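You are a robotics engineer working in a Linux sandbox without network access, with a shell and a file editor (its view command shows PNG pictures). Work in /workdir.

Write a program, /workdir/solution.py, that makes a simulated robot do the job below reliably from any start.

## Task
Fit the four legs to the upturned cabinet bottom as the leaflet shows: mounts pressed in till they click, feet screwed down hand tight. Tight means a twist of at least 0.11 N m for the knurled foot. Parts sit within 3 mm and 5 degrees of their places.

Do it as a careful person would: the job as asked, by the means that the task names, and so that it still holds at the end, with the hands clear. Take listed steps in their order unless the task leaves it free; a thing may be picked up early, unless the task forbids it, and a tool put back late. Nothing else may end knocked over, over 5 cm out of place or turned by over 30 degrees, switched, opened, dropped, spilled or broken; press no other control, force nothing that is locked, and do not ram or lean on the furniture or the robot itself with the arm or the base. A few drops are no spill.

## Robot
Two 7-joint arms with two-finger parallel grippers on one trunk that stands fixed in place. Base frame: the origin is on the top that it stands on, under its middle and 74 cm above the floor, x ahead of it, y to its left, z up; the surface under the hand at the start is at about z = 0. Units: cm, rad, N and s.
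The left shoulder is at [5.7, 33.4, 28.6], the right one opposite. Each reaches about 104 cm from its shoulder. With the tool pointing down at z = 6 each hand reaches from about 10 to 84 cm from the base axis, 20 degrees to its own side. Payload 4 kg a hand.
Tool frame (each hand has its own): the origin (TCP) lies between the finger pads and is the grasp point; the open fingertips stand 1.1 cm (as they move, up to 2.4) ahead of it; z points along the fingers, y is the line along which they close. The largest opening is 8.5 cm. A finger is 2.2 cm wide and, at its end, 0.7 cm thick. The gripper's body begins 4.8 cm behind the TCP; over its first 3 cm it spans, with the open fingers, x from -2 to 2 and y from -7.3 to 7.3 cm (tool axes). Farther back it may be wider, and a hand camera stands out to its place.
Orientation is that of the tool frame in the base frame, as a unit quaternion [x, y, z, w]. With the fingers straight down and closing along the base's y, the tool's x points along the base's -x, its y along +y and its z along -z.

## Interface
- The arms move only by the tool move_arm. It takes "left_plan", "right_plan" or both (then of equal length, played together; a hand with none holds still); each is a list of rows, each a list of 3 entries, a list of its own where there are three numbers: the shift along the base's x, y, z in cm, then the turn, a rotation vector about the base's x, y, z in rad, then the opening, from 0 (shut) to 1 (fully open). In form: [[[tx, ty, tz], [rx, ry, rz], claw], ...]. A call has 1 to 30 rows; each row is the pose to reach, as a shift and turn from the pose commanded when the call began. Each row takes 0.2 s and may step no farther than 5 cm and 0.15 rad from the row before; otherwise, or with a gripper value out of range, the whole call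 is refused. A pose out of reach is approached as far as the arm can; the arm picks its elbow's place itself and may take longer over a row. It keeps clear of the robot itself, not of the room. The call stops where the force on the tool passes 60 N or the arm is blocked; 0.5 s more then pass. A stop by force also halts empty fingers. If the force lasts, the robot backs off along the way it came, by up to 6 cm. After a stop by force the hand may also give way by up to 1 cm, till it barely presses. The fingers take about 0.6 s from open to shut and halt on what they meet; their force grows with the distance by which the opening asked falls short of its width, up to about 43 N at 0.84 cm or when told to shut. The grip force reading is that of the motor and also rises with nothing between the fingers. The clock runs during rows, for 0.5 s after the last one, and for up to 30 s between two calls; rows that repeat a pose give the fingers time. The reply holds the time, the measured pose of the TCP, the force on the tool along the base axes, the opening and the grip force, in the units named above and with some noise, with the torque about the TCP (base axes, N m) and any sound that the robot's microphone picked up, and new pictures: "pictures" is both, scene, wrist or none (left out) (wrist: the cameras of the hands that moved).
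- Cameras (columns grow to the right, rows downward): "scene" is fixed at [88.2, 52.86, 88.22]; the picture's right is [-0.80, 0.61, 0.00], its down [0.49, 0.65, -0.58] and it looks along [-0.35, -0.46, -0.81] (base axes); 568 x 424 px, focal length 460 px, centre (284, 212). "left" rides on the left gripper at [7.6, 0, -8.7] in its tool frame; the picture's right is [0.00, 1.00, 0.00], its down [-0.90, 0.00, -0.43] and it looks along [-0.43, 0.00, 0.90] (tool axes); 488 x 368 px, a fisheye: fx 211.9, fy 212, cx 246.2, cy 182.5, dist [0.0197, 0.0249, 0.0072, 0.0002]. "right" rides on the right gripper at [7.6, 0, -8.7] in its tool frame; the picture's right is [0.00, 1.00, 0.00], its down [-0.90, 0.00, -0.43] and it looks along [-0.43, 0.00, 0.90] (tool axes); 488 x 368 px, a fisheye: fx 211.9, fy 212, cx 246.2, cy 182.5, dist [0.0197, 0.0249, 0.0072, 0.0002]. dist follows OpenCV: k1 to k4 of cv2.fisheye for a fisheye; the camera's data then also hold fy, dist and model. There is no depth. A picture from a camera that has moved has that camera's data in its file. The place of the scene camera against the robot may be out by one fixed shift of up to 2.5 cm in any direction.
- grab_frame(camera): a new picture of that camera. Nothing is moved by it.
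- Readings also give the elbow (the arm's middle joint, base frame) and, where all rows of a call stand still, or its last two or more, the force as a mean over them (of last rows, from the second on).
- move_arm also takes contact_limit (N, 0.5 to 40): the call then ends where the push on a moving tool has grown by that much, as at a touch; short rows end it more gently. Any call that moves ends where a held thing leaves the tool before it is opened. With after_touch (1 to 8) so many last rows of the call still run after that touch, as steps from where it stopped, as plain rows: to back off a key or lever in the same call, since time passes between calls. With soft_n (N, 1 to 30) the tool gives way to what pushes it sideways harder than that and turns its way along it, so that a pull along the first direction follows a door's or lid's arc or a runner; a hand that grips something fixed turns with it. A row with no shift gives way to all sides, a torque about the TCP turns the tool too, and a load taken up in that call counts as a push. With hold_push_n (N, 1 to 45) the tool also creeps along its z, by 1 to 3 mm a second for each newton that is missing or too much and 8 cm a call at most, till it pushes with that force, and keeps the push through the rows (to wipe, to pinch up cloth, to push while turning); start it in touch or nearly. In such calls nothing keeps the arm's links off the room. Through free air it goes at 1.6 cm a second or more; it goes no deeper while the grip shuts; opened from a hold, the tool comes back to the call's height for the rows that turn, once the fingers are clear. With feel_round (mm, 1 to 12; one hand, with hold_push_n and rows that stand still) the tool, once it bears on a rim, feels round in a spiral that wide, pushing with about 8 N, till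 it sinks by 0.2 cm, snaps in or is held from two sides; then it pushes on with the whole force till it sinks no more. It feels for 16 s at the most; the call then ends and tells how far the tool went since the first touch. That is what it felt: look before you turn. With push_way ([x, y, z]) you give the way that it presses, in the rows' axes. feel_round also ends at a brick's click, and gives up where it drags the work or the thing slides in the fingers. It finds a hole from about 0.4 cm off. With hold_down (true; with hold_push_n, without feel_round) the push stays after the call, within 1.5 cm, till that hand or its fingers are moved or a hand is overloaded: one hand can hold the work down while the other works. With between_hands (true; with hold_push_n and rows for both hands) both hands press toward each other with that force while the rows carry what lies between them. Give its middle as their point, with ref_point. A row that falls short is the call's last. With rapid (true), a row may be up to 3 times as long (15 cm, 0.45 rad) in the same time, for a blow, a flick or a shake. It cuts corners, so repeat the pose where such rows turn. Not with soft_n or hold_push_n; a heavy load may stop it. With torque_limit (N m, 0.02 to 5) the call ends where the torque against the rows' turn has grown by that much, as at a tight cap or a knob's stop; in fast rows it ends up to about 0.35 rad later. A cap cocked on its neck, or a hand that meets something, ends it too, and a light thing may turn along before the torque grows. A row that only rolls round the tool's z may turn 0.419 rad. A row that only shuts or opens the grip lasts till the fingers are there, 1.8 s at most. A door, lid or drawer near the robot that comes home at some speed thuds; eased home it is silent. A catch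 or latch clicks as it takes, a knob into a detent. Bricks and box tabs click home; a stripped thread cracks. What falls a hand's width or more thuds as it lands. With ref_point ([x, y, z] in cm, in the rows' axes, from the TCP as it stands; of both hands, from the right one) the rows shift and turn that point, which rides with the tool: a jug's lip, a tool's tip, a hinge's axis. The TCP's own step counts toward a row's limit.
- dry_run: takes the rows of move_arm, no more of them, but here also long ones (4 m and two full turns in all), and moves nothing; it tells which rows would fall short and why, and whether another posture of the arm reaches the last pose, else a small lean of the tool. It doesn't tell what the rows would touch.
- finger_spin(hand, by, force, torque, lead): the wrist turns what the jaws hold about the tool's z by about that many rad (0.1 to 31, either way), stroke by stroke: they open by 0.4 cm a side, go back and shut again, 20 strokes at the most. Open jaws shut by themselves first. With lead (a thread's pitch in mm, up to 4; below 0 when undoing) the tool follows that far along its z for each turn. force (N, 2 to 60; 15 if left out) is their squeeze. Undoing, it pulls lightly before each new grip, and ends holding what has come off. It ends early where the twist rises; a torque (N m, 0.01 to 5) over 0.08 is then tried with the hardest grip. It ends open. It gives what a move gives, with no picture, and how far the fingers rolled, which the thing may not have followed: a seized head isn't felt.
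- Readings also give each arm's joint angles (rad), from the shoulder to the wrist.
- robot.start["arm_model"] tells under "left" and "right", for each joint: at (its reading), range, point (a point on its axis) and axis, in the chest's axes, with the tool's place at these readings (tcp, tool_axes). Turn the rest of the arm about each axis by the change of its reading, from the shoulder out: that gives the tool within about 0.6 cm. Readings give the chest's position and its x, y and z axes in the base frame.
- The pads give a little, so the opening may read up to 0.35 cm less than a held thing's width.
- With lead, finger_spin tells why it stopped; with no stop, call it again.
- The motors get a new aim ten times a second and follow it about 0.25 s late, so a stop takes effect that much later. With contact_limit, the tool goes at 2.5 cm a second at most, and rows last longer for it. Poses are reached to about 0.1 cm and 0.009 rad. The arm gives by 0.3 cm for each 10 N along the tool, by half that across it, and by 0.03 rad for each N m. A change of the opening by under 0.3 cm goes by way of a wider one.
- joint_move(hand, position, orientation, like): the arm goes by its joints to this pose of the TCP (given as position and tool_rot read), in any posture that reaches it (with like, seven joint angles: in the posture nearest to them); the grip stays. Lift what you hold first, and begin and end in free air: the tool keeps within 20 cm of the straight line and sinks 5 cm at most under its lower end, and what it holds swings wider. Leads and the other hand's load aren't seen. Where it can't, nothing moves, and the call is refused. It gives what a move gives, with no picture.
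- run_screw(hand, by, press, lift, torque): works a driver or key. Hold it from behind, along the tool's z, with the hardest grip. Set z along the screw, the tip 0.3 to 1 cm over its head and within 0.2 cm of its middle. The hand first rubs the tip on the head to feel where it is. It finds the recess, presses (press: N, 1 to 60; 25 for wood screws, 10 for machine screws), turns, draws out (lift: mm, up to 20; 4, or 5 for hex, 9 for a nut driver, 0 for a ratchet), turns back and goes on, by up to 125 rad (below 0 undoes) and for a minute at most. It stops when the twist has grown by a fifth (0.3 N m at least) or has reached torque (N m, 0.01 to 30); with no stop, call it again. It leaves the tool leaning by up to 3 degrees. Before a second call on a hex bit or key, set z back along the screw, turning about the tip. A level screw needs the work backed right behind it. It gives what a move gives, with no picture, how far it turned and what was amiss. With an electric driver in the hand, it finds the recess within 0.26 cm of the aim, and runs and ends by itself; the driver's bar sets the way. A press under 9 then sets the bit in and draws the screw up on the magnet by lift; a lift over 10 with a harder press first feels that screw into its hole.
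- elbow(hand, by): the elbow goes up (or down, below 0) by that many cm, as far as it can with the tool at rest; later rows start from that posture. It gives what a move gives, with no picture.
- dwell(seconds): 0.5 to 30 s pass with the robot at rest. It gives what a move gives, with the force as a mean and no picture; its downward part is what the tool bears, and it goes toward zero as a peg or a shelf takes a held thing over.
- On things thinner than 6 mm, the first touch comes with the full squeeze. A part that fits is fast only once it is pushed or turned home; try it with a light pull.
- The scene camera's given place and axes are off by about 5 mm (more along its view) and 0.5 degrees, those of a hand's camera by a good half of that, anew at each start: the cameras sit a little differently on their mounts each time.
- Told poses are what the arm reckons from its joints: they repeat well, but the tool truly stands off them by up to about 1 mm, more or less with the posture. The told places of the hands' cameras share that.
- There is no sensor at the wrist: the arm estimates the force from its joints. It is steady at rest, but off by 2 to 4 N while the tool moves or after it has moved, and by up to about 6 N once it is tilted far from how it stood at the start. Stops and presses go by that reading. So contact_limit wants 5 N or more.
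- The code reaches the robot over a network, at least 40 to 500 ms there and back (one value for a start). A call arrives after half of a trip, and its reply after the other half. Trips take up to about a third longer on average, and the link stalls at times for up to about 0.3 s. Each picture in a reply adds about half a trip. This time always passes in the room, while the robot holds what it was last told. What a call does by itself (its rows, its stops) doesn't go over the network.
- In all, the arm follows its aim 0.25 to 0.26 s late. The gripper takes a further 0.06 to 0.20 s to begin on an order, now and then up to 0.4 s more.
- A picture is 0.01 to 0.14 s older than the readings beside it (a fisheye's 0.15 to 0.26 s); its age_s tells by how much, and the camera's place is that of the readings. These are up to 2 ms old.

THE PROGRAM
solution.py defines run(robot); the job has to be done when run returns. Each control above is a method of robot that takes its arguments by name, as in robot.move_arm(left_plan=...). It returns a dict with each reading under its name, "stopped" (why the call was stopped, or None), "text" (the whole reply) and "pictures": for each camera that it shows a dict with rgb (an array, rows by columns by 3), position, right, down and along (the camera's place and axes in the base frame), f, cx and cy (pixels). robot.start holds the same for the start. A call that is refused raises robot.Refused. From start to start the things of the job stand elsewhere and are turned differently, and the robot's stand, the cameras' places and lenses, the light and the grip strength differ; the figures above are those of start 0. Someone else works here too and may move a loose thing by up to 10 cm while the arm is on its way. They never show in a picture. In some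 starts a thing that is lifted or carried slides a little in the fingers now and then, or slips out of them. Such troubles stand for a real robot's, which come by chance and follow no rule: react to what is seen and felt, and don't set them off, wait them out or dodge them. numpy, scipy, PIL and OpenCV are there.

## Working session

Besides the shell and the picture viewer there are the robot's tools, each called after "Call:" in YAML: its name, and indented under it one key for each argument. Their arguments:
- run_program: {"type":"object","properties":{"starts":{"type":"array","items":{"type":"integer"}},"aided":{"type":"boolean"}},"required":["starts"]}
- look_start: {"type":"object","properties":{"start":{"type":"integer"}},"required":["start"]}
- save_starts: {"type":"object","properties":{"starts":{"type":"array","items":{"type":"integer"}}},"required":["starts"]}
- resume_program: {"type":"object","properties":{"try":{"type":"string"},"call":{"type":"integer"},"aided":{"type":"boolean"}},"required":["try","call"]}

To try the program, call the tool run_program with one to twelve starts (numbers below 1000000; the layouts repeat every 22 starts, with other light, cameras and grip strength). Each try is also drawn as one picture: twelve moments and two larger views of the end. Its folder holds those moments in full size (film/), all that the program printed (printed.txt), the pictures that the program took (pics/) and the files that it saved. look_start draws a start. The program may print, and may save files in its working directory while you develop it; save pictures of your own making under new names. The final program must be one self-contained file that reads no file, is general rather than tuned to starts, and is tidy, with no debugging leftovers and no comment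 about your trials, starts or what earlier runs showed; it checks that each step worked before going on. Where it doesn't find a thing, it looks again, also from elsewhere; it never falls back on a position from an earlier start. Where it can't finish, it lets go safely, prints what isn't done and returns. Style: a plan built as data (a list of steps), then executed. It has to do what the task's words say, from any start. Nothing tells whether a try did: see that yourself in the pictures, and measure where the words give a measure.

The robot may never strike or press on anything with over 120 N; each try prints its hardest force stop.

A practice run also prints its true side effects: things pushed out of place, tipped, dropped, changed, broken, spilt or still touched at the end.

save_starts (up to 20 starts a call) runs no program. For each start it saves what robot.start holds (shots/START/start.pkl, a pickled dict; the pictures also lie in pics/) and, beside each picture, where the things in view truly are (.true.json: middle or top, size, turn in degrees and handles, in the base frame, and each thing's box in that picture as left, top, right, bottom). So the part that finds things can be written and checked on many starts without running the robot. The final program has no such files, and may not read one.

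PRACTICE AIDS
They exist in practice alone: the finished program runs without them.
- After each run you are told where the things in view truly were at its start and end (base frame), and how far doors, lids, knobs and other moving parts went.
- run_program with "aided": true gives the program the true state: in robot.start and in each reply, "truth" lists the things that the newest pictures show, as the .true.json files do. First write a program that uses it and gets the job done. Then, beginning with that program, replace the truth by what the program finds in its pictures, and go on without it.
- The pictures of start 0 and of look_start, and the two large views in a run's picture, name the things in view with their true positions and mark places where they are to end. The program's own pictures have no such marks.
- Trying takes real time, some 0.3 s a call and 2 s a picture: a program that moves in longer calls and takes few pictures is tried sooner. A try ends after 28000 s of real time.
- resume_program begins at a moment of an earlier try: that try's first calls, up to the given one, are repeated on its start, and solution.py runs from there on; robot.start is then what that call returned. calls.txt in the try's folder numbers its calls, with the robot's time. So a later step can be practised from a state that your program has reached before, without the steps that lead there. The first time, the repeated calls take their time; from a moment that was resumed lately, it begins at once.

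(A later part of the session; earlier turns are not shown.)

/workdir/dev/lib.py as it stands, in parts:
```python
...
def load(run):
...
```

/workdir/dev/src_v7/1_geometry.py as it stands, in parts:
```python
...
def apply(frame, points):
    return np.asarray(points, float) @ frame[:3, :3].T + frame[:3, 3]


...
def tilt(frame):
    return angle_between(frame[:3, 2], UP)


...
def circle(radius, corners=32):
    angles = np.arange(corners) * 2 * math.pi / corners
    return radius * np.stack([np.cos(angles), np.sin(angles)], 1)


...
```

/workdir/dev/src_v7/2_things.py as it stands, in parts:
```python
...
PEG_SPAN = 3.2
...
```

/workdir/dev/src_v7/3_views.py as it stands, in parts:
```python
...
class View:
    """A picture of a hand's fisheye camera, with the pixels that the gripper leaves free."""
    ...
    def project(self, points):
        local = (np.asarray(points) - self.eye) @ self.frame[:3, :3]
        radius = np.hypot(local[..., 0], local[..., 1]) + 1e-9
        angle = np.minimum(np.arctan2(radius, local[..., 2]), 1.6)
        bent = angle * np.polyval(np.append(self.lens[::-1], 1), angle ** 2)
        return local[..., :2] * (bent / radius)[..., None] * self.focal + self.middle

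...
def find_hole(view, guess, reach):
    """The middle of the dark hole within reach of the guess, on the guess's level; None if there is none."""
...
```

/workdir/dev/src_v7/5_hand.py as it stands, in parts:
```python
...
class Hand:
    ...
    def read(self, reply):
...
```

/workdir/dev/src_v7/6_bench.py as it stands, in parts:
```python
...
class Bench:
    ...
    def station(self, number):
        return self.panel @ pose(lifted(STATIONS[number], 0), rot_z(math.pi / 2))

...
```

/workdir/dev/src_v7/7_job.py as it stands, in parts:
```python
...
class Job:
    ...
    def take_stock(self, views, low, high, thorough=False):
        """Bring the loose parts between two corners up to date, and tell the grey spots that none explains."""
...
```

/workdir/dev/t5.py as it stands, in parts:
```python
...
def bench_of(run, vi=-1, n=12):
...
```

```bash
cd /workdir && cat src/4_parts.py src/2_things.py
```

```text
# ---------------------------------------------------------------- finding parts

SUPPORTS = (0, 0.9, 1.8, 2.7)   # heights that a loose part may rest on
LIKELY, SURE = 0.45, 0.62       # qualities of a fit


@dataclass(eq=False)
class Part:
    kind: Kind
    frame: np.ndarray
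    quality: float = 0.0            # the share of its edges that the pictures bore out
    evidence: float = -math.inf     # how many of them, less those that were missing
    views: tuple = ()

    def gap(self, points):
        local = apply(np.linalg.inv(self.frame), points)
        return np.min([prism.gap(local) for prism in self.kind.prisms], 0)


def eye_in(frame, view):
    return (view.eye - frame[:3, 3]) @ frame[:3, :3]


def match_edges(kind, frame, view, reach, others=()):
    """Look across each model edge in sight for the picture's edge: points, normals, pixels found, strengths."""
    eye = eye_in(frame, view)
    outline, marks = kind.silhouette(eye), kind.seen_marks(eye)
    rows = np.vstack([outline, marks])
    is_mark = np.arange(len(rows)) >= len(outline)
    pixels, normals = view.across(frame, rows)
    usable = np.all([view.sample(view.free, pixels + side * normals) > 0.99 for side in (-1, 1)], 0)
    for other in others:
        eye = eye_in(other.frame, view)
        if angle_between(other.frame[:3, 3] - view.eye, frame[:3, 3] - view.eye) > 0.7:
            continue
        rays = apply(np.linalg.inv(other.frame) @ frame, rows[:, 0] + 0.25 * rows[:, 2] * ~is_mark[:, None]) - eye
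        in_front = np.linalg.norm(eye) < np.linalg.norm(eye_in(frame, view))
        for prism in other.kind.prisms:
            usable &= ~(prism.crossed(eye, rays) & (~is_mark | in_front))
    rows, pixels, normals, is_mark = rows[usable], pixels[usable], normals[usable], is_mark[usable]

    steps = np.arange(-reach - 1.5, reach + 1.51, 0.5)
    probes = pixels[:, None] + steps[:, None] * normals[:, None]
    along = normals[:, None, ::-1] * [1, -1]
    light, warmth = (np.mean([view.sample(image, probes + k * along) for k in (-1, 0, 1)], 0)
                     for image in (view.light, view.warmth))
    profile = np.where(is_mark[:, None], light, warmth + kind.darkness * light)
    scale = np.where(is_mark, 0.25 * light.max(1) + 4, 0.3 * light.max(1) + 4)
    rise = (profile[:, 4:] - profile[:, :-4]) / scale[:, None]
    steps = steps[2:-2]
    peak = 1 + np.argmax((np.minimum(rise, 0.7 + 0.3 * rise) * (1 - 0.4 * (steps / reach) ** 2))[:, 1:-1], 1)
    index = np.arange(len(rows))
    for _ in range(2):
        peak = np.clip(peak + (rise[index, peak + 1] > rise[index, peak]) - (rise[index, peak - 1] > rise[index, peak]),
                       1, len(steps) - 2)
    before, top, after = (rise[index, peak + k] for k in (-1, 0, 1))
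    offset = steps[peak] + 0.25 * np.clip((after - before) / np.maximum(2 * top - before - after, 1e-6), -2, 2)
    return rows[:, 0], normals, pixels + offset[:, None] * normals, np.clip(top, 0, 0.5) * 2


def refine(kind, frame, views, reaches=(6, 4, 3, 2, 2), others=(), anchor=None, slack=(1, 1, 1, 0.5, 0.5, 0.5)):
    """Fit a part's pose to the edges in the views, tied to the anchor by the slack in the part's axes."""
    anchor = frame if anchor is None else anchor
    # With several views, each may sit a fraction of a pixel off, since the arm's told poses are not exact.
    tie = np.diag(np.append(1 / np.array(slack, float) ** 2, np.full(2 * len(views), 10.0 if len(views) > 1 else 1e6)))
    for reach in reaches:
        matches = [(view,) + match_edges(kind, frame, view, reach, others) for view in views]
        strength = np.concatenate([match[4] for match in matches])
        if len(strength) < 25:
            return Part(kind, frame)

        def misses(trial):
            return np.concatenate([((view.project(apply(trial, points)) - found) * normals).sum(1)
                                   for view, points, normals, found, _ in matches])

        miss = misses(frame)
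        slopes = np.hstack([np.stack([(misses(nudged(frame, step)) - miss) / 1e-3 for step in np.eye(6) * 1e-3], 1),
                            block_diag(*[match[2] for match in matches])])
        away = np.linalg.inv(anchor) @ frame
        away = np.concatenate([away[:3, 3], rotvec(away[:3, :3]), np.zeros(2 * len(views))])
        step = np.zeros(len(away))
        for width in (reach, reach / 2, reach / 3, reach / 3):
            weight = strength / (1 + ((miss + slopes @ step) / width) ** 2) ** 2
            step = -np.linalg.solve(slopes.T * weight @ slopes + tie, slopes.T * weight @ miss + tie @ away)
        frame = nudged(frame, step)
    agreement = strength * np.exp(-((miss + slopes @ step) / 0.8) ** 2)
    return Part(kind, frame, agreement.mean(), (agreement - 0.4).sum(), tuple(views))


def best_views(views, point, count):
    """The nearest views that show the point, from sides as different as can be."""
    probes = point + np.vstack([np.eye(3), -np.eye(3)]) * 2
    worth = {view: view.at(view.free, probes)[1].mean() ** 2 / np.linalg.norm(view.eye - point) for view in views}
    chosen = []
    while len(chosen) < count and max(worth.values(), default=0) > 0.006:
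        chosen.append(max(worth, key=worth.get))
        worth = {view: value * min(1, 0.4 + 2 * angle_between(view.eye - point, chosen[-1].eye - point))
                 for view, value in worth.items() if view is not chosen[-1]}
    return chosen


def rough_poses(kind, lean, spot, views):
    """The two poses with this lean near the spot whose outlines best part grey from wood, with their scores."""
    steps = np.arange(-3.0, 3.1, 0.6)
    span = 2 * math.pi / (kind.symmetry or 24) if abs(math.sin(sum(lean))) < 0.1 else 2 * math.pi
    ranked = []
    for yaw in np.arange(0, span - 0.01, math.pi / 12):
        axes = rot_z(yaw) @ rot([*lean, 0])
        places = np.array(list(itertools.product(steps + spot[0], steps + spot[1], SUPPORTS))) + kind.height(axes) * UP
        frame = pose(places.mean(0), axes)
        total, weight = np.zeros(len(places)), np.full(len(places), 15.0)
        for view in views:
            pixels, normals = view.across(frame, kind.silhouette(eye_in(frame, view))[::2])
            pixels = pixels + (view.project(places) - view.project(frame[:3, 3]))[:, None]
            inner, outer = (view.index(pixels + side * normals) for side in (-2, 2))
            usable = view.free[inner] * view.free[outer]
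            total += ((view.soft_grey[inner] - 0.7 * view.soft_grey[outer]) * usable).sum(1)
            weight += usable.sum(1)
        ranked.append(((total / weight).max(), pose(places[np.argmax(total / weight)], axes)))
    return sorted(ranked, key=lambda entry: -entry[0])[:2]


def polish(part, views, others=(), trust=0.0, **tie):
    """Refine a part's pose. A leg shows its turn at the tenon alone, so other turns win if they fit better by trust."""
    turns = np.radians([0, 22, 45, 67]) if part.kind is LEG else [0]
    fits = [refine(part.kind, rolled(part.frame, turn), views, (4, 3, 2, 2, 2), others, **tie) for turn in turns]
    return max(fits, key=lambda fit: fit.quality + trust * (fit is fits[0]))


def identify(spot, views, others, can_rest, thorough):
    """The part that best explains what the views show at the spot, or None.

    If it is thorough, it goes on from the leans in which parts rest on the flat to those in which they are propped."""
    views, best = best_views(views, spot, 4), None
    if len(views) < 2:
        return None
    resting = [(kind, (lean, 0)) for kind in KINDS for lean in kind.rests]
    propped = ([(kind, (lean, 0)) for kind in KINDS for lean in np.arange(0.3, 3, 0.42)]
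               + [(MOUNT, (0, lean)) for lean in np.arange(0.4, 3, 0.46)])
    for leans in (resting, propped) if thorough else (resting,):
        rough = [(score, kind, frame) for kind, lean in leans
                 for score, frame in rough_poses(kind, lean, spot, views[:3])]
        least = max(0.35, max(score for score, _, _ in rough) - 0.2)
        parts = [refine(kind, frame, views, others=others) for score, kind, frame in rough if score > least]
        parts = [part for part in parts if can_rest(part)] + ([best] if best else [])
        if parts:
            best = polish(max(parts, key=lambda part: part.evidence), views, others)
            if best.quality > SURE:
                break
    return best


def find_parts(views, low, high, bench, thorough):
    """Add the parts between two corners to the bench's loose ones, and tell the grey spots that are unexplained.

    Room that looks grey from all sides is explained piece by piece."""
    cell = 0.7
    axes = [np.arange(a, b, cell) for a, b in zip(low, high)] + [np.arange(1.2, 12, cell)]
    voxels = np.stack(np.meshgrid(*axes, indexing='ij'), -1)
    grey, seen = np.zeros(voxels.shape[:3]), np.zeros(voxels.shape[:3])
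    for view in views:
        value, in_sight = view.at(view.grey, voxels)
        in_sight &= np.linalg.norm(voxels - view.eye, axis=-1) < 48
        grey += value * in_sight
        seen += in_sight
    solid = (seen >= 2) & (grey > 0.75 * seen)
    solid[solid] = bench.scenery_gap(voxels[solid]) > 0.5
    for part in bench.parts():
        solid[solid] = part.gap(voxels[solid]) > 1.2
    spots = []
    for _ in range(40):
        lumps = ndimage.label(solid)[0]
        solid &= np.isin(lumps, lumps[voxels[..., 2] < 5.5])
        bulk = ndimage.gaussian_filter(solid.sum(2) * cell, 1.5)
        if bulk.max() < 0.7:
            break
        apart = np.linalg.norm(voxels[..., :2] - voxels[:, :, 0, :2].reshape(-1, 2)[bulk.argmax()], axis=-1)
        spot = voxels[solid & (apart < 3)].mean(0)
        part = identify(spot, views, bench.parts(), bench.can_rest, thorough and len(spots) < 2)
        solid &= apart > 2
        if part and part.quality > LIKELY and bench.can_rest(part):
            bench.loose.append(part)
            solid[solid] = part.gap(voxels[solid]) > 1.2
        else:
            spots.append(spot)
    return spots


# ---------------------------------------------------------------- the things and the hand

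BOARD_TOP, PANEL_TOP = 0.9, 2.7
PANEL_OUTLINE = rectangle(27.0, 34.4)
LEAFLET_BASE = rectangle(19.3, 42.0)
STATIONS = [(9.2, -11.2), (9.2, 11.2), (-9.2, -11.2), (-9.2, 11.2)]
PEG_SPAN = 3.2
PANEL_HOLES = np.array([[x, y + side * PEG_SPAN, 0] for x, y in STATIONS for side in (-1, 1)])

# Round the panel's middle: the bench and the job board with its holders, and room kept for the tray beside them.
BOARD = ([box(-80, 80, -100, 100, -20, 0), box(-16.5, 17.5, -44, 44, 0, BOARD_TOP)]
         + [Prism(rectangle(3.8, 3.8, x, y), 0, 3.7) for x, y in ((-12.5, -34.5), (-12.5, -25), (-8, 24), (-8, 33.5))]
         + [Prism(rectangle(8.8, 2.4, x, y), 0, 2.3) for x in (-2.1, 9.7) for y in (-34.5, -25)]
         + [Prism(rectangle(4.8, 4.8, x, y), 0, 2.3) for x in (2, 10.3) for y in (24, 33.5)])
TRAY = [box(-60, 6, -90, -47, 0, 5.2), box(-55, 3, -90, -49.5, 0, 11), box(-55, 3, -90, -52, 0, 15.5)]
ARM_POSTS = [Prism(circle(6.0, 12) + [6, y], 0, 30) for y in (-33, 33)]
LEAFLET = Prism([(9.8, 0), (-3.5, 26.9), (-9.8, 0)], -21.1, 21.1)
LEAFLET_AXES = pose(axes=rot([math.pi / 2, 0, 0]))


def mirrored(quarter):
    """The polygon whose first quadrant has these corners."""
    half = np.vstack([quarter, np.array(quarter)[::-1] * [-1, 1]])
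    return np.vstack([half, -half])


@dataclass(eq=False)
class Kind:
    """A kind of part, in its own axes: z up as fitted, origin at its middle."""
    name: str
    prisms: list        # its solid
    marks: list         # outlines on its top face, +1 if brighter outside and -1 if brighter inside
    darkness: float     # how far brightness helps colour in telling it from the wood
    symmetry: int       # how many turns about z leave it the same (0: all)
    rests: tuple        # the leans about x at which it comes to rest
    tips: tuple         # leans about x and y from which it tips upright when let go
    handles: list       # where the pads may take it: width, heights on its axis, directions in degrees, cost
    seat: float         # height of its middle, when put in, above the middle of what takes it
    entry: float        # how deep it goes in

    def __post_init__(self):
        top = max(prism.top for prism in self.prisms)
        self.corners = np.vstack([prism.corners for prism in self.prisms])
        self.edges = np.vstack([prism.edges(0.3) for prism in self.prisms])
        self.skin = np.vstack([prism.skin(1.0) for prism in self.prisms])
        rows = []
        for polygon, sign in self.marks:
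            points, normals = along_outline(polygon, 0.3)
            for point, normal in zip(lifted(points, top), lifted(normals, 0)):
                rows.append([point, np.cross(UP, normal), sign * normal])
        self.mark_edges = np.array(rows)

    def silhouette(self, eye):
        """Rows of point, direction and outward normal on the outline as seen from the eye."""
        sight = self.edges[:, 0] - eye
        rim = (self.edges[:, 2] * sight).sum(1) * (self.edges[:, 3] * sight).sum(1) < 0
        edges, sight = self.edges[rim], sight[rim]
        outward = unit(np.cross(edges[:, 1], sight))
        outward *= np.sign((outward * (edges[:, 2] + edges[:, 3])).sum(1))[:, None]
        free = np.abs((unit(sight) * edges[:, 1]).sum(1)) < 0.95
        for prism in self.prisms:
            free &= ~prism.crossed(eye, sight + 0.02 * outward) & ~prism.crossed(eye, sight + 0.15 * outward)
        return np.stack([edges[:, 0], edges[:, 1], outward], 1)[free]

    def height(self, axes):
        """How high its middle lies over what it rests on, when it is turned so."""
        return -(self.corners @ axes[2]).min()

    def seen_marks(self, eye):
        return self.mark_edges[unit(eye - self.mark_edges[:, 0])[:, 2] > 0.3]

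    def turns(self):
        count = self.symmetry or 12
        return [pose(axes=rot_z(2 * math.pi * k / count)) for k in range(count)]


THREAD_PITCH, THREAD_LENGTH = 0.4, 1.6
FOOT_WIDTH, FOOT_RIM = 5.3, 1.3

MOUNT = Kind(
    'mount',
    [Prism(circle(2.0), -0.3, 1.95), Prism(mirrored([(4.27, 0.74), (3.98, 1.22), (1.12, 2.48)]), -0.74, -0.3),
     Prism(circle(0.4, 8) + [PEG_SPAN, 0], -1.95, -0.74), Prism(circle(0.4, 8) - [PEG_SPAN, 0], -1.95, -0.74)],
    marks=[(rectangle(2.35, 2.35), 1)], darkness=0.4, symmetry=2, seat=0.75, entry=1.2,
    rests=(0, 0.52, 1.79, math.pi), tips=((0.75, 0), (0, 0.9)),
    handles=[(4.0, (1.1, 1.35, 1.6, 2.0), range(0, 360, 15), 0), (4.96, (-0.5,), (0, 180), 1.0)])
LEG = Kind(
    'leg',
    [Prism(circle(1.69), -1.95, 4.25), Prism(rectangle(2.2, 2.2), -4.22, -1.95)],
    marks=[(circle(1.22), 1)], darkness=0.2, symmetry=4, seat=3.95, entry=2.25,
    rests=(0, math.pi / 2, math.pi), tips=(),
    handles=[(3.3, (2.0, 0.5, -1.0), range(15, 360, 30), 0), (3.4, (2.0, 0.5, -1.0), range(0, 360, 30), 0.4)])
FOOT = Kind(
    'foot',
    [Prism(circle(2.7), 0.78, 1.87), Prism(circle(2.1), 1.87, 2.0), Prism(circle(1.1, 16), -1.9, 0.78)],
    marks=[(circle(2.11), -1), (circle(1.59), 1)], darkness=0.4, symmetry=0, seat=5.25, entry=1.0,
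    rests=(0, 1.05, math.pi), tips=(),
    handles=[(FOOT_WIDTH, (FOOT_RIM, 1.7), range(0, 360, 15), 0), (2.2, (-0.7, -1.2), range(0, 360, 15), 0.6)])
KINDS = (MOUNT, LEG, FOOT)

FULL_OPENING = 8.5


def fingertip_lead(width):
    """How far the fingertips stand ahead of the TCP at this opening."""
    return math.sqrt(5.715 ** 2 - (width / 2 - 0.55) ** 2) - 3.255


def gripper_solids(width):
    half, tip = width / 2, fingertip_lead(width)
    solids = [box(-2, 2, -3.8, 3.8, -9, -4.8)]
    for side in (-1, 1):
        solids += [box(-1.1, 1.1, side * half, side * (half + 0.75), tip - 1.8, tip),
                   box(-1.1, 1.1, side * half, side * (half + 1.5), tip - 3.8, tip - 1.8),
                   box(-1.95, 1.95, side * (half - 0.3), side * (half + 3.0), tip - 6.5, tip - 3.6),
                   box(-1.95, 1.95, side * min(half - 0.3, 1.6), side * max(half + 3.0, 6.4), -9, tip - 5.5)]
    return solids


@functools.lru_cache(maxsize=None)
def hand_points(width):
    """Points all over the fingers, the gripper, its camera and the wrist, in the tool's axes."""
    bulky = [Prism(circle(4.4, 12), -14, -7.5), Prism(circle(5.2, 12), -36, -14), box(3, 10.5, -3, 3, -14.5, -7)]
    return np.vstack([solid.skin(0.9) for solid in gripper_solids(width)] + [solid.skin(1.8) for solid in bulky])


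@dataclass(eq=False)
class Hold:
    """A part between the pads."""
    kind: Kind
    frame: np.ndarray   # the part's pose in the tool's axes
    width: float
    pitch: float = 0.0  # of the tool off the part's axis
    cost: float = 0.0

    def tool_at(self, frame):
        """The tool's pose when the part has this one."""
        return frame @ np.linalg.inv(self.frame)


def hold_at(kind, width, axes, height, depth=1.0):
    """The hold with the pads at this height on the part's axis, and the fingertips depth past it."""
    tool = pose(height * UP - (fingertip_lead(width) - depth) * axes[:, 2], axes)
    return Hold(kind, np.linalg.inv(tool), width, angle_between(axes[:, 2], -UP))


@functools.lru_cache(maxsize=None)
def holds(kind):
    """All the ways to hold a part in which only the pads touch it."""
    result = []
    pitches = np.radians([0, 8, 16, 24, 35, 45, 55, 65, 75, 85, 95, 102, 110, 120, 135, 150, 165, 180])
    for width, heights, directions, cost in kind.handles:
        fingers = hand_points(round(width + 0.6, 1))
        fingers = fingers[np.linalg.norm(fingers, axis=1) < 9]
        for pitch, turn in itertools.product(np.append(pitches, -pitches[1:-1]), np.radians(directions)):
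            axes = rot_z(turn) @ DOWN @ rot([0, pitch, 0])
            across_pegs = 0.15 * abs(math.cos(turn)) if kind is MOUNT else 0
            for (rank, height), depth in itertools.product(enumerate(heights), (1.0, 0.5)):
                hold = hold_at(kind, width, axes, height, depth)
                points = apply(hold.tool_at(pose()), fingers)
                if min(prism.gap(points).min() for prism in kind.prisms) > 0.2:
                    tenon_hidden = max(0, hold.frame[0, 2]) if kind is LEG else 0
                    hold.cost = cost + abs(pitch) + across_pegs + tenon_hidden + 0.2 * rank + 1.0 - depth
                    result.append(hold)
    return result
```

```bash
cd /workdir && cat > dev/t23.py <<'EOF'
__name__ = 'x'
exec(open('/workdir/dev/t5.py').read())
run = 'runs/032_start414'
V = pickle.load(open(run + '/views.pkl', 'rb'))
for vi in (58, 64, 69, 75, 81, 99, 117):
    print(vi, V[vi]['call'])
    for k, f in V[vi]['parts']: print('   ', k, f[:3, 3], '%.0f' % np.degrees(tilt(f)))
EOF
OMP_NUM_THREADS=1 python dev/t23.py; sed -n 40,66p runs/032_start414/log.txt | sed 's/ \+/ /g' | cut -c1-220; sed -n 120,126p runs/032_start414/log.txt | sed 's/ \+/ /g' | cut -c1-300;  sed -n 169,182p runs/032_start414/log.txt | sed 's/ \+/ /g' | cut -c1-300
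```

```text
58 246
    leg [46.29 41.06  5.  ] 0
    leg [53.89 40.96  4.99] 0
    foot [ 38.18 -42.9    2.95] 1
    foot [38.51 40.94  2.83] 1
    foot [45.73 24.26  2.85] 1
    foot [ 29.07 -34.21   2.  ] 1
    leg [23.24 22.92  1.44] 90
    mount [ 57.21 -13.2    3.38] 0
    mount [57.17  9.2   3.38] 0
    mount [ 38.79 -13.2    3.38] 0
    mount [38.78  9.21  3.38] 0
    leg [ 57.33 -13.26   7.34] 0
64 278
    leg [46.29 41.06  5.  ] 0
    foot [ 38.18 -42.9    2.95] 1
    foot [38.51 40.94  2.83] 1
    foot [45.73 24.26  2.85] 1
    foot [ 29.07 -34.21   2.  ] 1
    mount [ 57.21 -13.2    3.38] 0
    mount [57.17  9.2   3.38] 0
    mount [ 38.79 -13.2    3.38] 0
    mount [38.78  9.21  3.38] 0
    leg [ 57.33 -13.26   7.34] 0
    leg [57.29  9.18  7.34] 0
69 301
    leg [46.29 41.06  5.  ] 0
    foot [ 38.18 -42.9    2.95] 1
    foot [38.51 40.94  2.83] 1
    foot [45.73 24.26  2.85] 1
    foot [ 29.07 -34.21   2.  ] 1
    leg [ 47.55 -10.06   4.43] 91
    mount [ 57.21 -13.2    3.38] 0
    mount [57.17  9.2   3.38] 0
    mount [ 38.79 -13.2    3.38] 0
    mount [38.78  9.21  3.38] 0
    leg [ 57.33 -13.26   7.34] 0
    leg [57.29  9.18  7.34] 0
75 329
    leg [46.29 41.06  5.  ] 0
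    foot [ 38.18 -42.9    2.95] 1
    foot [38.51 40.94  2.83] 1
    foot [45.73 24.26  2.85] 1
    foot [ 29.07 -34.21   2.  ] 1
    leg [43.17 -1.99  6.94] 0
    leg [ 39.66 -11.92   6.29] 155
    mount [ 57.21 -13.2    3.38] 0
    mount [57.17  9.2   3.38] 0
    mount [ 38.79 -13.2    3.38] 0
    mount [38.78  9.21  3.38] 0
    leg [ 57.33 -13.26   7.34] 0
    leg [57.29  9.18  7.34] 0
81 360
    leg [46.29 41.06  5.  ] 0
    foot [ 38.18 -42.9    2.95] 1
    foot [38.51 40.94  2.83] 1
    foot [45.73 24.26  2.85] 1
    foot [ 29.07 -34.21   2.  ] 1
    leg [ 39.66 -11.92   6.29] 155
    leg [48.24  5.98  6.83] 0
    mount [ 57.21 -13.2    3.38] 0
    mount [57.17  9.2   3.38] 0
    mount [ 38.79 -13.2    3.38] 0
    mount [38.78  9.21  3.38] 0
    leg [ 57.33 -13.26   7.34] 0
    leg [57.29  9.18  7.34] 0
99 453
    leg [46.29 41.06  5.  ] 0
    foot [ 38.18 -42.9    2.95] 1
    foot [38.51 40.94  2.83] 1
    foot [45.73 24.26  2.85] 1
    foot [ 29.07 -34.21   2.  ] 1
    leg [ 39.66 -11.92   6.29] 155
    leg [48.3   6.04  6.84] 0
    mount [ 57.21 -13.2    3.38] 0
    mount [57.17  9.2   3.38] 0
    mount [ 38.79 -13.2    3.38] 0
    mount [38.78  9.21  3.38] 0
    leg [ 57.33 -13.26   7.34] 0
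    leg [57.29  9.18  7.34] 0
117 515
    leg [46.3  41.09  4.98] 0
    foot [ 38.18 -42.87   2.95] 1
    foot [38.52 40.96  2.82] 1
    foot [45.72 24.29  2.84] 1
    foot [ 29.08 -34.18   2.01] 1
    mount [ 57.21 -13.2    3.38] 0
    mount [57.17  9.2   3.38] 0
    mount [ 38.79 -13.2    3.38] 0
    mount [38.78  9.21  3.38] 0
    leg [ 57.33 -13.26   7.34] 0
    leg [57.29  9.18  7.34] 0
 247.4 #128 move_arm {'contact_limit': 20} [59.28, -31.57, 8.89] F [1.1, 0.4, -0.3] Mz -0.42 op 4.03 []
 247.4 #128 picked lean 29 turn -1.6 op 4.03 load [0. 0. 2.37] pitch 0 q [0.29, 0.855, -0.016, 1.419, 0.567, 1.101, 0.944]
 247.4 #129 CARRY mount [[59.3, -32.7, 4.9], [59.3, -32.7, 6.0], [44.9, -2.0, 5.7]]
 253.6 #131 v32 load moved 0.09 [ 0. 0. -0.] op 4.03 q 0.92 mount [44.85 -2.08 7.73] yaw -90.3 tilt 0.5 | err [-0.05 0.02 0.13] yaw -0.3 tilt -0.5
 253.6 #131 CARRY mount [[44.8, -2.1, 5.7], [32.4, -13.3, 5.7], [32.4, -13.3, 5.7]]
 257.9 #133 v33 load moved 0.03 [-0. 0. -0.] op 4.03 q 0.91 mount [ 32.42 -13.29 7.57] yaw -89.8 tilt 0.5 | err [0.02 0.01 0.07] yaw 0.2 tilt 0.5
 257.9 #133 v33 base q 0.91 (array([ 38.79, -13.2 , 2.63]), 90.0)
 265.0 #138 move_arm {'contact_limit': 8} [38.91, -13.04, 6.98] F [-1.1, -1.2, 1.2] Mz -0.11 op 4.03 ["stopped in row 5 (right hand): the force on the tool changed by as much as was asked; the commanded pose now lies on 
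 268.4 #139 move_arm {'hold_push_n': 10, 'feel_round': 3, 'push_way': [0, 0, -1]} [38.82, -13.14, 5.84] F [-1.4, -1.5, -0.2] Mz -0.08 op 4.03 ['the right tool went since the first touch: [-0.08, -0.08, -1.12]', 'heard: s
 268.4 #139 PRESSED mount proud 0.14 True
 277.0 #144 PICK right 3 direct mount [ 60.01 -46.24 2.46] yaw 63.5 tilt 8.6 | err [-2.09 5.06 0.56] yaw -44.5 tilt -21.4
 278.0 #145 TROUBLE the mount is no longer where it was q 0.07 v34
 278.0 #145 RECOVER
 281.1 #146 move_arm {'contact_limit': 20} [58.7, -47.6, 14.69] F [-0.2, -0.3, -1.5] Mz -0.15 op 5.64 []
 281.1 #146 SURVEY
 290.6 #150 panel q 0.78 [48.1 -2.1 2.7] 0.0
 368.3 #200 leaflet q 0.49
 368.3 #200 STOCK views (36, 51) panel [48.12 -2.03 2.63] leaflet [18.22 -3.43] spots [[26.0, -48.0], [44.0, -48.0], [12.0, -47.0], [48.0, -48.0], [41.0, -48.0], [14.0, -45.0], [9.0, -47.0], [10.0, 44.0], [35.0, -48.0], 
 368.3 #200 st leg [46.29 41.06 5. ] yaw 35.7 tilt 0.1 | err [ 0.09 -0.04 -0.2 ] yaw -1.3 tilt 0.1 q 0.88
 368.3 #200 st leg [53.89 40.96 4.99] yaw 145.0 tilt 0.1 | err [ 0.09 -0.04 -0.21] yaw -1.0 tilt 0.1 q 0.91
 368.3 #200 st leg [67.68 9.39 4.16] yaw 66.8 tilt 0.3 | err [ 0.08 -0.01 -0.14] yaw -0.2 tilt 0.3 q 0.73
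 368.3 #200 st foot [ 38.18 -42.9 2.95] yaw 2.1 tilt 0.9 | err [ 0.08 -0. 0.05] yaw 0.0 tilt 0.9 q 0.94
 368.3 #200 st foot [38.51 40.94 2.83] yaw 68.5 tilt 0.9 | err [ 0.11 -0.06 -0.07] yaw -0.0 tilt 0.9 q 0.93
 368.3 #200 st foot [45.73 24.26 2.85] yaw 37.4 tilt 0.8 | err [ 0.13 -0.04 -0.05] yaw 0.0 tilt 0.8 q 0.89
 368.3 #200 st foot [ 29.07 -34.21 2. ] yaw 1.4 tilt 1.0 | err [ 0.07 -0.01 -0. ] yaw -0.0 tilt 1.0 q 0.91
 368.3 #200 st leg [23.24 22.92 1.44] yaw -87.8 tilt 90.0 | err [ 0.04 -0.08 -0.16] yaw 0.2 tilt 0.0 q 0.92
 399.2 #204 PICK right 3 direct mount [ 62.47 -52.1 1.8 ] yaw 107.1 tilt 29.2 | err [ 0.07 -0.1 -0.1 ] yaw 0.1 tilt 0.2
 660.6 #326 closer views (71, 74) panel [48.12 -2.03 2.63] leaflet [18.22 -3.43] spots [[40.0, 6.0]]
 660.6 #326 st leg [43.17 -1.99 6.94] yaw 61.6 tilt 0.1 | err [-0.03 0.01 -0.06] yaw 0.6 tilt 0.1 q 0.87
 691.0 #328 PICK right 2 via stand leg [43.17 -1.99 6.94] yaw 61.6 tilt 0.1 | err [-0.03 0.01 -0.06] yaw 0.6 tilt 0.1
 696.5 #331 move_arm {'contact_limit': 10} [43.13, -2.0, 10.24] F [0.3, -0.3, -0.5] Mz -0.05 op 4.87 []
 700.9 #333 move_arm {'contact_limit': 20} [43.18, -1.97, 14.33] F [-1.0, 0.7, -2.1] Mz -0.14 op 3.29 []
 700.9 #333 picked lean 0 turn -2.3 op 3.29 load [ 0. -0. 3.35] pitch 0 q [1.075, 0.632, 0.609, 1.635, -0.412, 1.011, 0.482]
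 700.9 #333 PUT_DOWN
1071.0 #503 st foot [ 29.08 -34.18 2.01] yaw 1.4 tilt 1.1 | err [0.08 0.02 0.01] yaw 0.0 tilt 1.1 q 0.91
1071.0 #503 st leg [48.3 6.03 6.78] yaw -13.8 tilt 0.2 | err [ 0.1 -0.07 -0.22] yaw 1.2 tilt 0.2 q 0.92
1100.7 #507 PICK right 2 direct leg [48.3 6.03 6.78] yaw -13.8 tilt 0.2 | err [ 0.1 -0.07 -0.22] yaw 1.2 tilt 0.2
1106.1 #510 move_arm {'contact_limit': 10} [48.28, 5.91, 10.19] F [0.7, -0.1, -1.1] Mz -0.11 op 4.93 []
1110.5 #512 move_arm {'contact_limit': 20} [48.22, 5.96, 14.24] F [-0.2, -0.8, -0.8] Mz -0.39 op 3.29 []
1110.5 #512 picked lean 0 turn -2.1 op 3.29 load [0. 0. 3.35] pitch 0 q [0.721, 0.764, -0.051, 1.26, 0.049, 1.114, 0.298]
1110.5 #513 CARRY leg [[48.2, 6.0, 6.7], [47.3, -5.2, 6.7], [47.3, -5.2, 5.7]]
1114.3 #515 v117 load moved 0.10 [-0. 1. -0.] op 3.29 q 0.84 leg [47.36 -5.19 9.94] yaw -0.6 tilt 0.9 | err [0.06 0.01 0.04] yaw 0.4 tilt -0.1
1114.3 #515 CARRY leg [[47.4, -5.2, 5.7], [47.4, -5.2, 8.4], [37.2, -19.5, 8.4]]
1118.8 #517 v118 load moved 0.05 [ 0. -0. -0.] op 3.29 q 0.74 leg [ 37.15 -19.49 12.67] yaw -0.9 tilt 0.8 | err [ 0.05 -0.09 -0.03] yaw 0.1 tilt -0.2
1118.8 #517 v118 base q 0.85 mount [ 38.85 -13.23 3.39] yaw -90.2 tilt 0.0 | err [ 0.05 -0.03 -0.11] yaw -0.2 tilt 0.0
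1126.7 #521 move_arm {'contact_limit': 8} [38.81, -13.2, 10.72] F [-0.5, -0.3, 0.0] Mz -0.16 op 3.29 ["stopped in row 14 (right hand): the force on the tool changed by as much as was asked; the commanded pose now lies on the row's line, as far along as the tool got"]
1126.7 #521 PRESSED leg proud 0.05 True
1132.4 #525 INPLACE True q 0.76 off [0.02 0.06 0.14] leg [ 38.87 -13.18 7.48] yaw -0.1 tilt 0.8 | err [ 0.07 -0.08 -0.02] yaw -0.1 tilt 0.8
```

```bash
cd /workdir && cat > dev/t24.py <<'EOF'
__name__ = 'x'
exec(open('/workdir/dev/t5.py').read())
def some_views(run, idx):
    out = []
    V = pickle.load(open(run + '/views.pkl', 'rb'))
    for i in idx:
        l = V[i]
        pic = dict(l['pic']); pic['rgb'] = cv2.imdecode(pic['rgb'], -1)
        v = View(pic, l['tool'], round(l['width'], 1), l['mounting']); v.rgb = pic['rgb']; v.log = l; v.n = i; v.hand = l['hand']
        out.append(v)
    return out
if len(sys.argv) == 1:
    run = 'runs/032_start414'
    job, b = bench_of(run, 74)
    views = some_views(run, range(71, 75))
    spot = np.array([43.15, -2.0])
    print(job.take_stock(views, spot - 9, spot + 9, thorough=True))
    for p in b.loose: print(p.kind.name, p.frame[:3, 3], '%.0f' % np.degrees(tilt(p.frame)), '%.2f' % p.quality)
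EOF
OMP_NUM_THREADS=1 python dev/t24.py; grep -n -B8 -A8 "holes are not" runs/032_start419/log.txt | sed 's/ \+/ /g' | cut -c1-220; cat src/3_views.py
```

```text
[array([39.65,  6.04,  7.18])]
leg [46.29 41.06  5.  ] 0 0.90
foot [ 38.18 -42.9    2.95] 1 0.90
foot [38.51 40.94  2.83] 1 0.90
foot [45.73 24.26  2.85] 1 0.90
foot [ 29.07 -34.21   2.  ] 1 0.90
leg [43.17 -1.99  6.94] 0 0.87
leg [ 39.66 -11.92   6.29] 155 0.45
42- 268.8 #136 PICK right 2 direct mount [ 48.69 -42.49 2.97] yaw 104.8 tilt 0.2 | err [-0.01 -0.09 0.07] yaw -0.2 tilt 0.2
43- 274.3 #139 move_arm {'contact_limit': 10} [48.88, -42.79, 5.39] F [-1.2, 1.7, 1.1] Mz 0.0 op 5.69 []
44- 278.7 #141 move_arm {'contact_limit': 20} [48.85, -42.79, 9.39] F [-0.5, 1.6, 0.3] Mz -0.09 op 4.06 []
45- 278.7 #141 picked lean 16 turn -1.3 op 4.06 load [-0.3 -0. 2.33] pitch 16 q [-0.726, 0.759, -0.555, 1.663, 0.161, 0.956, 2.0]
46- 278.7 #142 CARRY mount [[48.8, -42.4, 5.1], [48.8, -42.4, 11.7], [53.8, -42.4, 11.7], [53.0, -5.2, 11.7], [53.0, -5.2, 5.7]]
47- 288.6 #145 v36 load moved 0.14 [-0. -0. 0.] op 4.06 q 0.91 mount [52.95 -5.31 7.52] yaw 90.0 tilt 0.1 | err [ 0.05 -0.11 0.12] yaw 0.0 tilt 0.1
48- 288.6 #145 CARRY mount [[53.0, -5.3, 5.6], [43.7, -19.7, 5.6], [43.7, -19.7, 5.5]]
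49- 293.1 #147 v37 load moved 0.03 [0. 0. 0.] op 4.06 q 0.88 mount [ 43.71 -19.71 7.49] yaw 90.5 tilt 0.1 | err [ 0.01 -0.11 0.09] yaw 0.5 tilt 0.1
50: 293.1 #147 TROUBLE the holes are not where they were q 0.88 v37
51- 293.1 #147 RECOVER
52- 296.9 #149 move_arm {'contact_limit': 20} [43.73, -20.04, 12.87] F [-0.5, 0.5, 0.4] Mz -0.12 op 4.06 []
53- 296.9 #149 PUT_DOWN
54- 296.9 #150 CARRY mount [[43.7, -19.7, 8.5], [53.0, 6.0, 8.5], [53.0, 6.0, 6.6]]
55- 302.5 #152 v38 load moved 0.53 [ 0. -0. 0.] op 4.02 q 0.93 mount [52.92 6.04 8.05] yaw 60.0 tilt 0.4 | err [ 0.02 -0.06 0.15] yaw 0.0 tilt 0.4
56- 307.2 #154 move_arm {'contact_limit': 7} [52.86, 5.79, 7.74] F [-0.9, 0.5, 5.8] Mz -0.01 op 4.02 []
57- 315.5 #158 move_arm {'contact_limit': 20} [51.39, 3.43, 19.05] F [-0.5, 0.7, 0.3] Mz -0.21 op 5.62 []
58- 315.5 #158 SURVEY
# ---------------------------------------------------------------- pictures

WOOD_TINT = 0.35


class View:
    """A picture of a hand's fisheye camera, with the pixels that the gripper leaves free."""

    def __init__(self, picture, tool, width, mounting):
        u, _, vt = np.linalg.svd(np.stack([picture['right'], picture['down'], picture['along']], 1))
        self.told = pose(picture['position'], u @ vt)
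        self.tool = tool
        self.focal = np.array([picture['f'], picture['fy']])
        self.middle = np.array([picture['cx'], picture['cy']])
        self.lens = np.array(picture['dist'], float)
        self.mount(mounting)

        rgb = np.asarray(picture['rgb'], np.float32)
        rows, columns = np.indices(rgb.shape[:2])
        free = (np.hypot(columns - self.middle[0], rows - self.middle[1]) < 1.1 * self.focal[0]).astype(np.uint8)
        for solid in gripper_solids(width):
            pixels = self.project(apply(tool, solid.skin(1.0)))
            cv2.fillConvexPoly(free, cv2.convexHull(np.round(pixels).astype(np.int32)), 0)
        self.free = cv2.erode(free, np.ones((5, 5), np.uint8), borderValue=0).astype(np.float32)

        # Most of any picture is wood, whose red-to-blue ratio lies a fixed step above that of the grey parts.
        rgb = cv2.GaussianBlur(rgb, (0, 0), 0.6)
        soft = np.log(cv2.GaussianBlur(rgb, (0, 0), 0.8) + 6)
        ratio = soft[..., 0] - soft[..., 2]
        neutral = np.median(ratio[self.free > 0]) - WOOD_TINT
        self.light = rgb.mean(2)
        self.warmth = rgb[..., 0] * math.exp(-neutral / 2) - rgb[..., 2] * math.exp(neutral / 2)
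        self.tint = (ratio - neutral) / WOOD_TINT
        glare = 0.4 * np.log(self.light / np.median(self.light[self.free > 0]) + 1e-3).clip(-0.6, 1)
        glare += ((self.light - 175) / 100).clip(0, 1)
        self.grey = np.clip(np.minimum(1.8 - 2.8 * (self.tint + glare), 3.5 + 2 * self.tint), 0, 1)
        self.soft_grey = cv2.GaussianBlur(self.grey, (0, 0), 1.5)

    def mount(self, mounting):
        self.frame = nudged(self.told, mounting)
        self.eye = self.frame[:3, 3]

    def project(self, points):
        local = (np.asarray(points) - self.eye) @ self.frame[:3, :3]
        radius = np.hypot(local[..., 0], local[..., 1]) + 1e-9
        angle = np.minimum(np.arctan2(radius, local[..., 2]), 1.6)
        bent = angle * np.polyval(np.append(self.lens[::-1], 1), angle ** 2)
        return local[..., :2] * (bent / radius)[..., None] * self.focal + self.middle

    def index(self, pixels):
        whole = np.clip(np.round(pixels).astype(int), 0, np.array(self.free.shape[::-1]) - 1)
        return whole[..., 1], whole[..., 0]

    def sample(self, image, pixels):
        return ndimage.map_coordinates(image, [pixels[..., 1], pixels[..., 0]], order=1, mode='constant')

    def at(self, image, points):
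        """The image at these points of the room, and whether the camera has them in sight."""
        pixels = self.project(points)
        return self.sample(image, pixels), self.sample(self.free, pixels) > 0.99

    def across(self, frame, rows):
        """Pixels of the edge points in rows, and the unit step across each edge in the picture."""
        pixels = self.project(apply(frame, rows[:, 0]))
        along = unit(self.project(apply(frame, rows[:, 0] + 0.01 * rows[:, 1])) - pixels)
        normal = along[:, ::-1] * [1, -1]
        outward = self.project(apply(frame, rows[:, 0] + 0.01 * rows[:, 2])) - pixels
        return pixels, normal * np.sign((normal * outward).sum(1))[:, None]


def find_hole(view, guess, reach):
    """The middle of the dark hole within reach of the guess, on the guess's level; None if there is none."""
    steps = np.arange(-1.1 - reach, 1.101 + reach, 0.05)
    grid = lifted(np.stack(np.meshgrid(steps, steps, indexing='ij'), -1), 0) + guess
    light, seen = view.at(view.light, grid)
    smooth = np.where(seen, ndimage.gaussian_filter(light, 4), np.inf)
    smooth[np.linalg.norm(grid - guess, axis=-1) > reach] = np.inf
    middle = grid.reshape(-1, 3)[np.argmin(smooth)]
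    for _ in range(2):
        radius = np.linalg.norm(grid - middle, axis=-1)
        if not seen[radius < 1.1].all():
            return None
        ring = light[(radius > 0.85) & (radius < 1.1)]
        wood = np.median(ring)
        weight = np.clip((0.82 - light / wood) / 0.15, 0, 1) * (radius < 0.85)
        if np.percentile(ring, 5) < 0.75 * wood or not 0.35 < weight.sum() * 0.05 ** 2 < 1.4:
            return None
        middle = np.tensordot(weight, grid, 2) / weight.sum()
    return middle


def find_outline(views, image, outline, near, reach, yaws):
    """The level pose near a point at which image(view) best rises into the outline, and how well (0 to 1)."""
    cell = 0.3
    steps = np.arange(-reach - 24, reach + 24, cell)
    grid = lifted(np.stack(np.meshgrid(steps, steps, indexing='ij'), -1), 0) + near
    slopes, count = np.zeros(grid.shape[:2] + (2,)), 0
    for view in views:
        level, seen = view.at(image(view), grid)
        seen = ndimage.binary_erosion(seen, iterations=3)[..., None]
        slope = np.stack([ndimage.gaussian_filter(level, 1.3, order=order) for order in ((1, 0), (0, 1))], -1)
        slopes, count = slopes + seen * slope / (np.linalg.norm(slope, axis=-1, keepdims=True) + 0.02), count + seen
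    slopes = (slopes / np.maximum(count, 1)).astype(np.float32)
    points, normals = along_outline(outline, 1.0)
    best = (None, -1)
    for yaw in np.radians(yaws):
        turn = rot_z(yaw)[:2, :2]
        kernel = np.zeros((161, 161, 2), np.float32)
        kernel[tuple(np.round(points @ turn.T / cell).astype(int).T + 80)] = -normals @ turn.T / len(points)
        match = sum(cv2.filter2D(slopes[..., k], -1, kernel[..., k], borderType=cv2.BORDER_CONSTANT) for k in (0, 1))
        match[np.abs(grid - near).max(-1) > reach] = -1
        if match.max() > best[1]:
            best = (pose(grid.reshape(-1, 3)[match.argmax()], rot_z(yaw)), match.max())
    return best


def find_panel(views):
    return find_outline(views, lambda view: np.log(view.light + 10), PANEL_OUTLINE,
                        np.array([52, 0, PANEL_TOP]), 24, np.arange(-90, 90, 1.5))


def find_leaflet(views, panel):
    """It stands between the panel and the robot, and is paler than the wood."""
    return find_outline(views, lambda view: -np.minimum(view.tint, 1.2), LEAFLET_BASE,
                        np.array([panel[0, 3] - 36, panel[1, 3], 0]), 11, np.arange(-30, 30, 1.0))


def fit_holes(views, panel, mounting):
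    """Fit the panel's pose and the camera's mounting to the holes. Also gives how many were seen."""
    stiffness = [0.1, 0.1, 0.5, 30, 30, 1] + [1.5] * 3 + [80] * 3
    sights = []
    for reach in (1.3, 0.5):
        for view in views:
            view.mount(mounting)
        found = [(view, hole, find_hole(view, apply(panel, hole), reach)) for view in views for hole in PANEL_HOLES]
        sights = [(view, hole, view.project(middle)) for view, hole, middle in found if middle is not None]
        if len(sights) < 2:
            break

        def misses(step):
            for view in views:
                view.mount(mounting + step[6:])
            frame = nudged(panel, step)
            errors = [view.project(apply(frame, hole)) - pixel for view, hole, pixel in sights]
            return np.concatenate(errors + [step * stiffness])

        step = least_squares(misses, np.zeros(12), loss='soft_l1', f_scale=0.4, x_scale='jac').x
        panel, mounting = nudged(panel, step), mounting + step[6:]
    for view in views:
        view.mount(mounting)
    errors = [np.linalg.norm(view.project(apply(panel, hole)) - pixel) for view, hole, pixel in sights]
    return panel, mounting, sum(error < 1.5 for error in errors)
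```

```bash
cd /workdir && cat > dev/t25.py <<'EOF'
__name__ = 'x'
import sys; sys.argv.append('x')
exec(open('/workdir/dev/t24.py').read())
run = 'runs/032_start419'
job, b = bench_of(run, 37)
v, = some_views(run, [37])
base = b.station(2)
hs = [apply(base, [side * PEG_SPAN, 0, 0]) for side in (-1, 1)]
found = [find_hole(v, h, 1.3) for h in hs]
print(hs, found, [find_hole(v, h, 0.5) for h in hs])
im = cv2.resize(v.rgb, None, fx=2, fy=2, interpolation=cv2.INTER_CUBIC)
for h in hs: cv2.circle(im, tuple(np.round(v.project(h) * 2 + .5).astype(int)), 2, (255, 0, 0), -1)
for h in found:
    if h is not None: cv2.circle(im, tuple(np.round(v.project(h) * 2 + .5).astype(int)), 2, (0, 255, 0), -1)
cv2.imwrite('v/h419.png', im[..., ::-1])
EOF
OMP_NUM_THREADS=1 python dev/t25.py
```

```text
[array([ 43.76, -16.37,   2.63]), array([43.76, -9.97,  2.63])] [None, array([ 43.82, -10.1 ,   2.63])] [None, array([ 43.82, -10.1 ,   2.63])]
```

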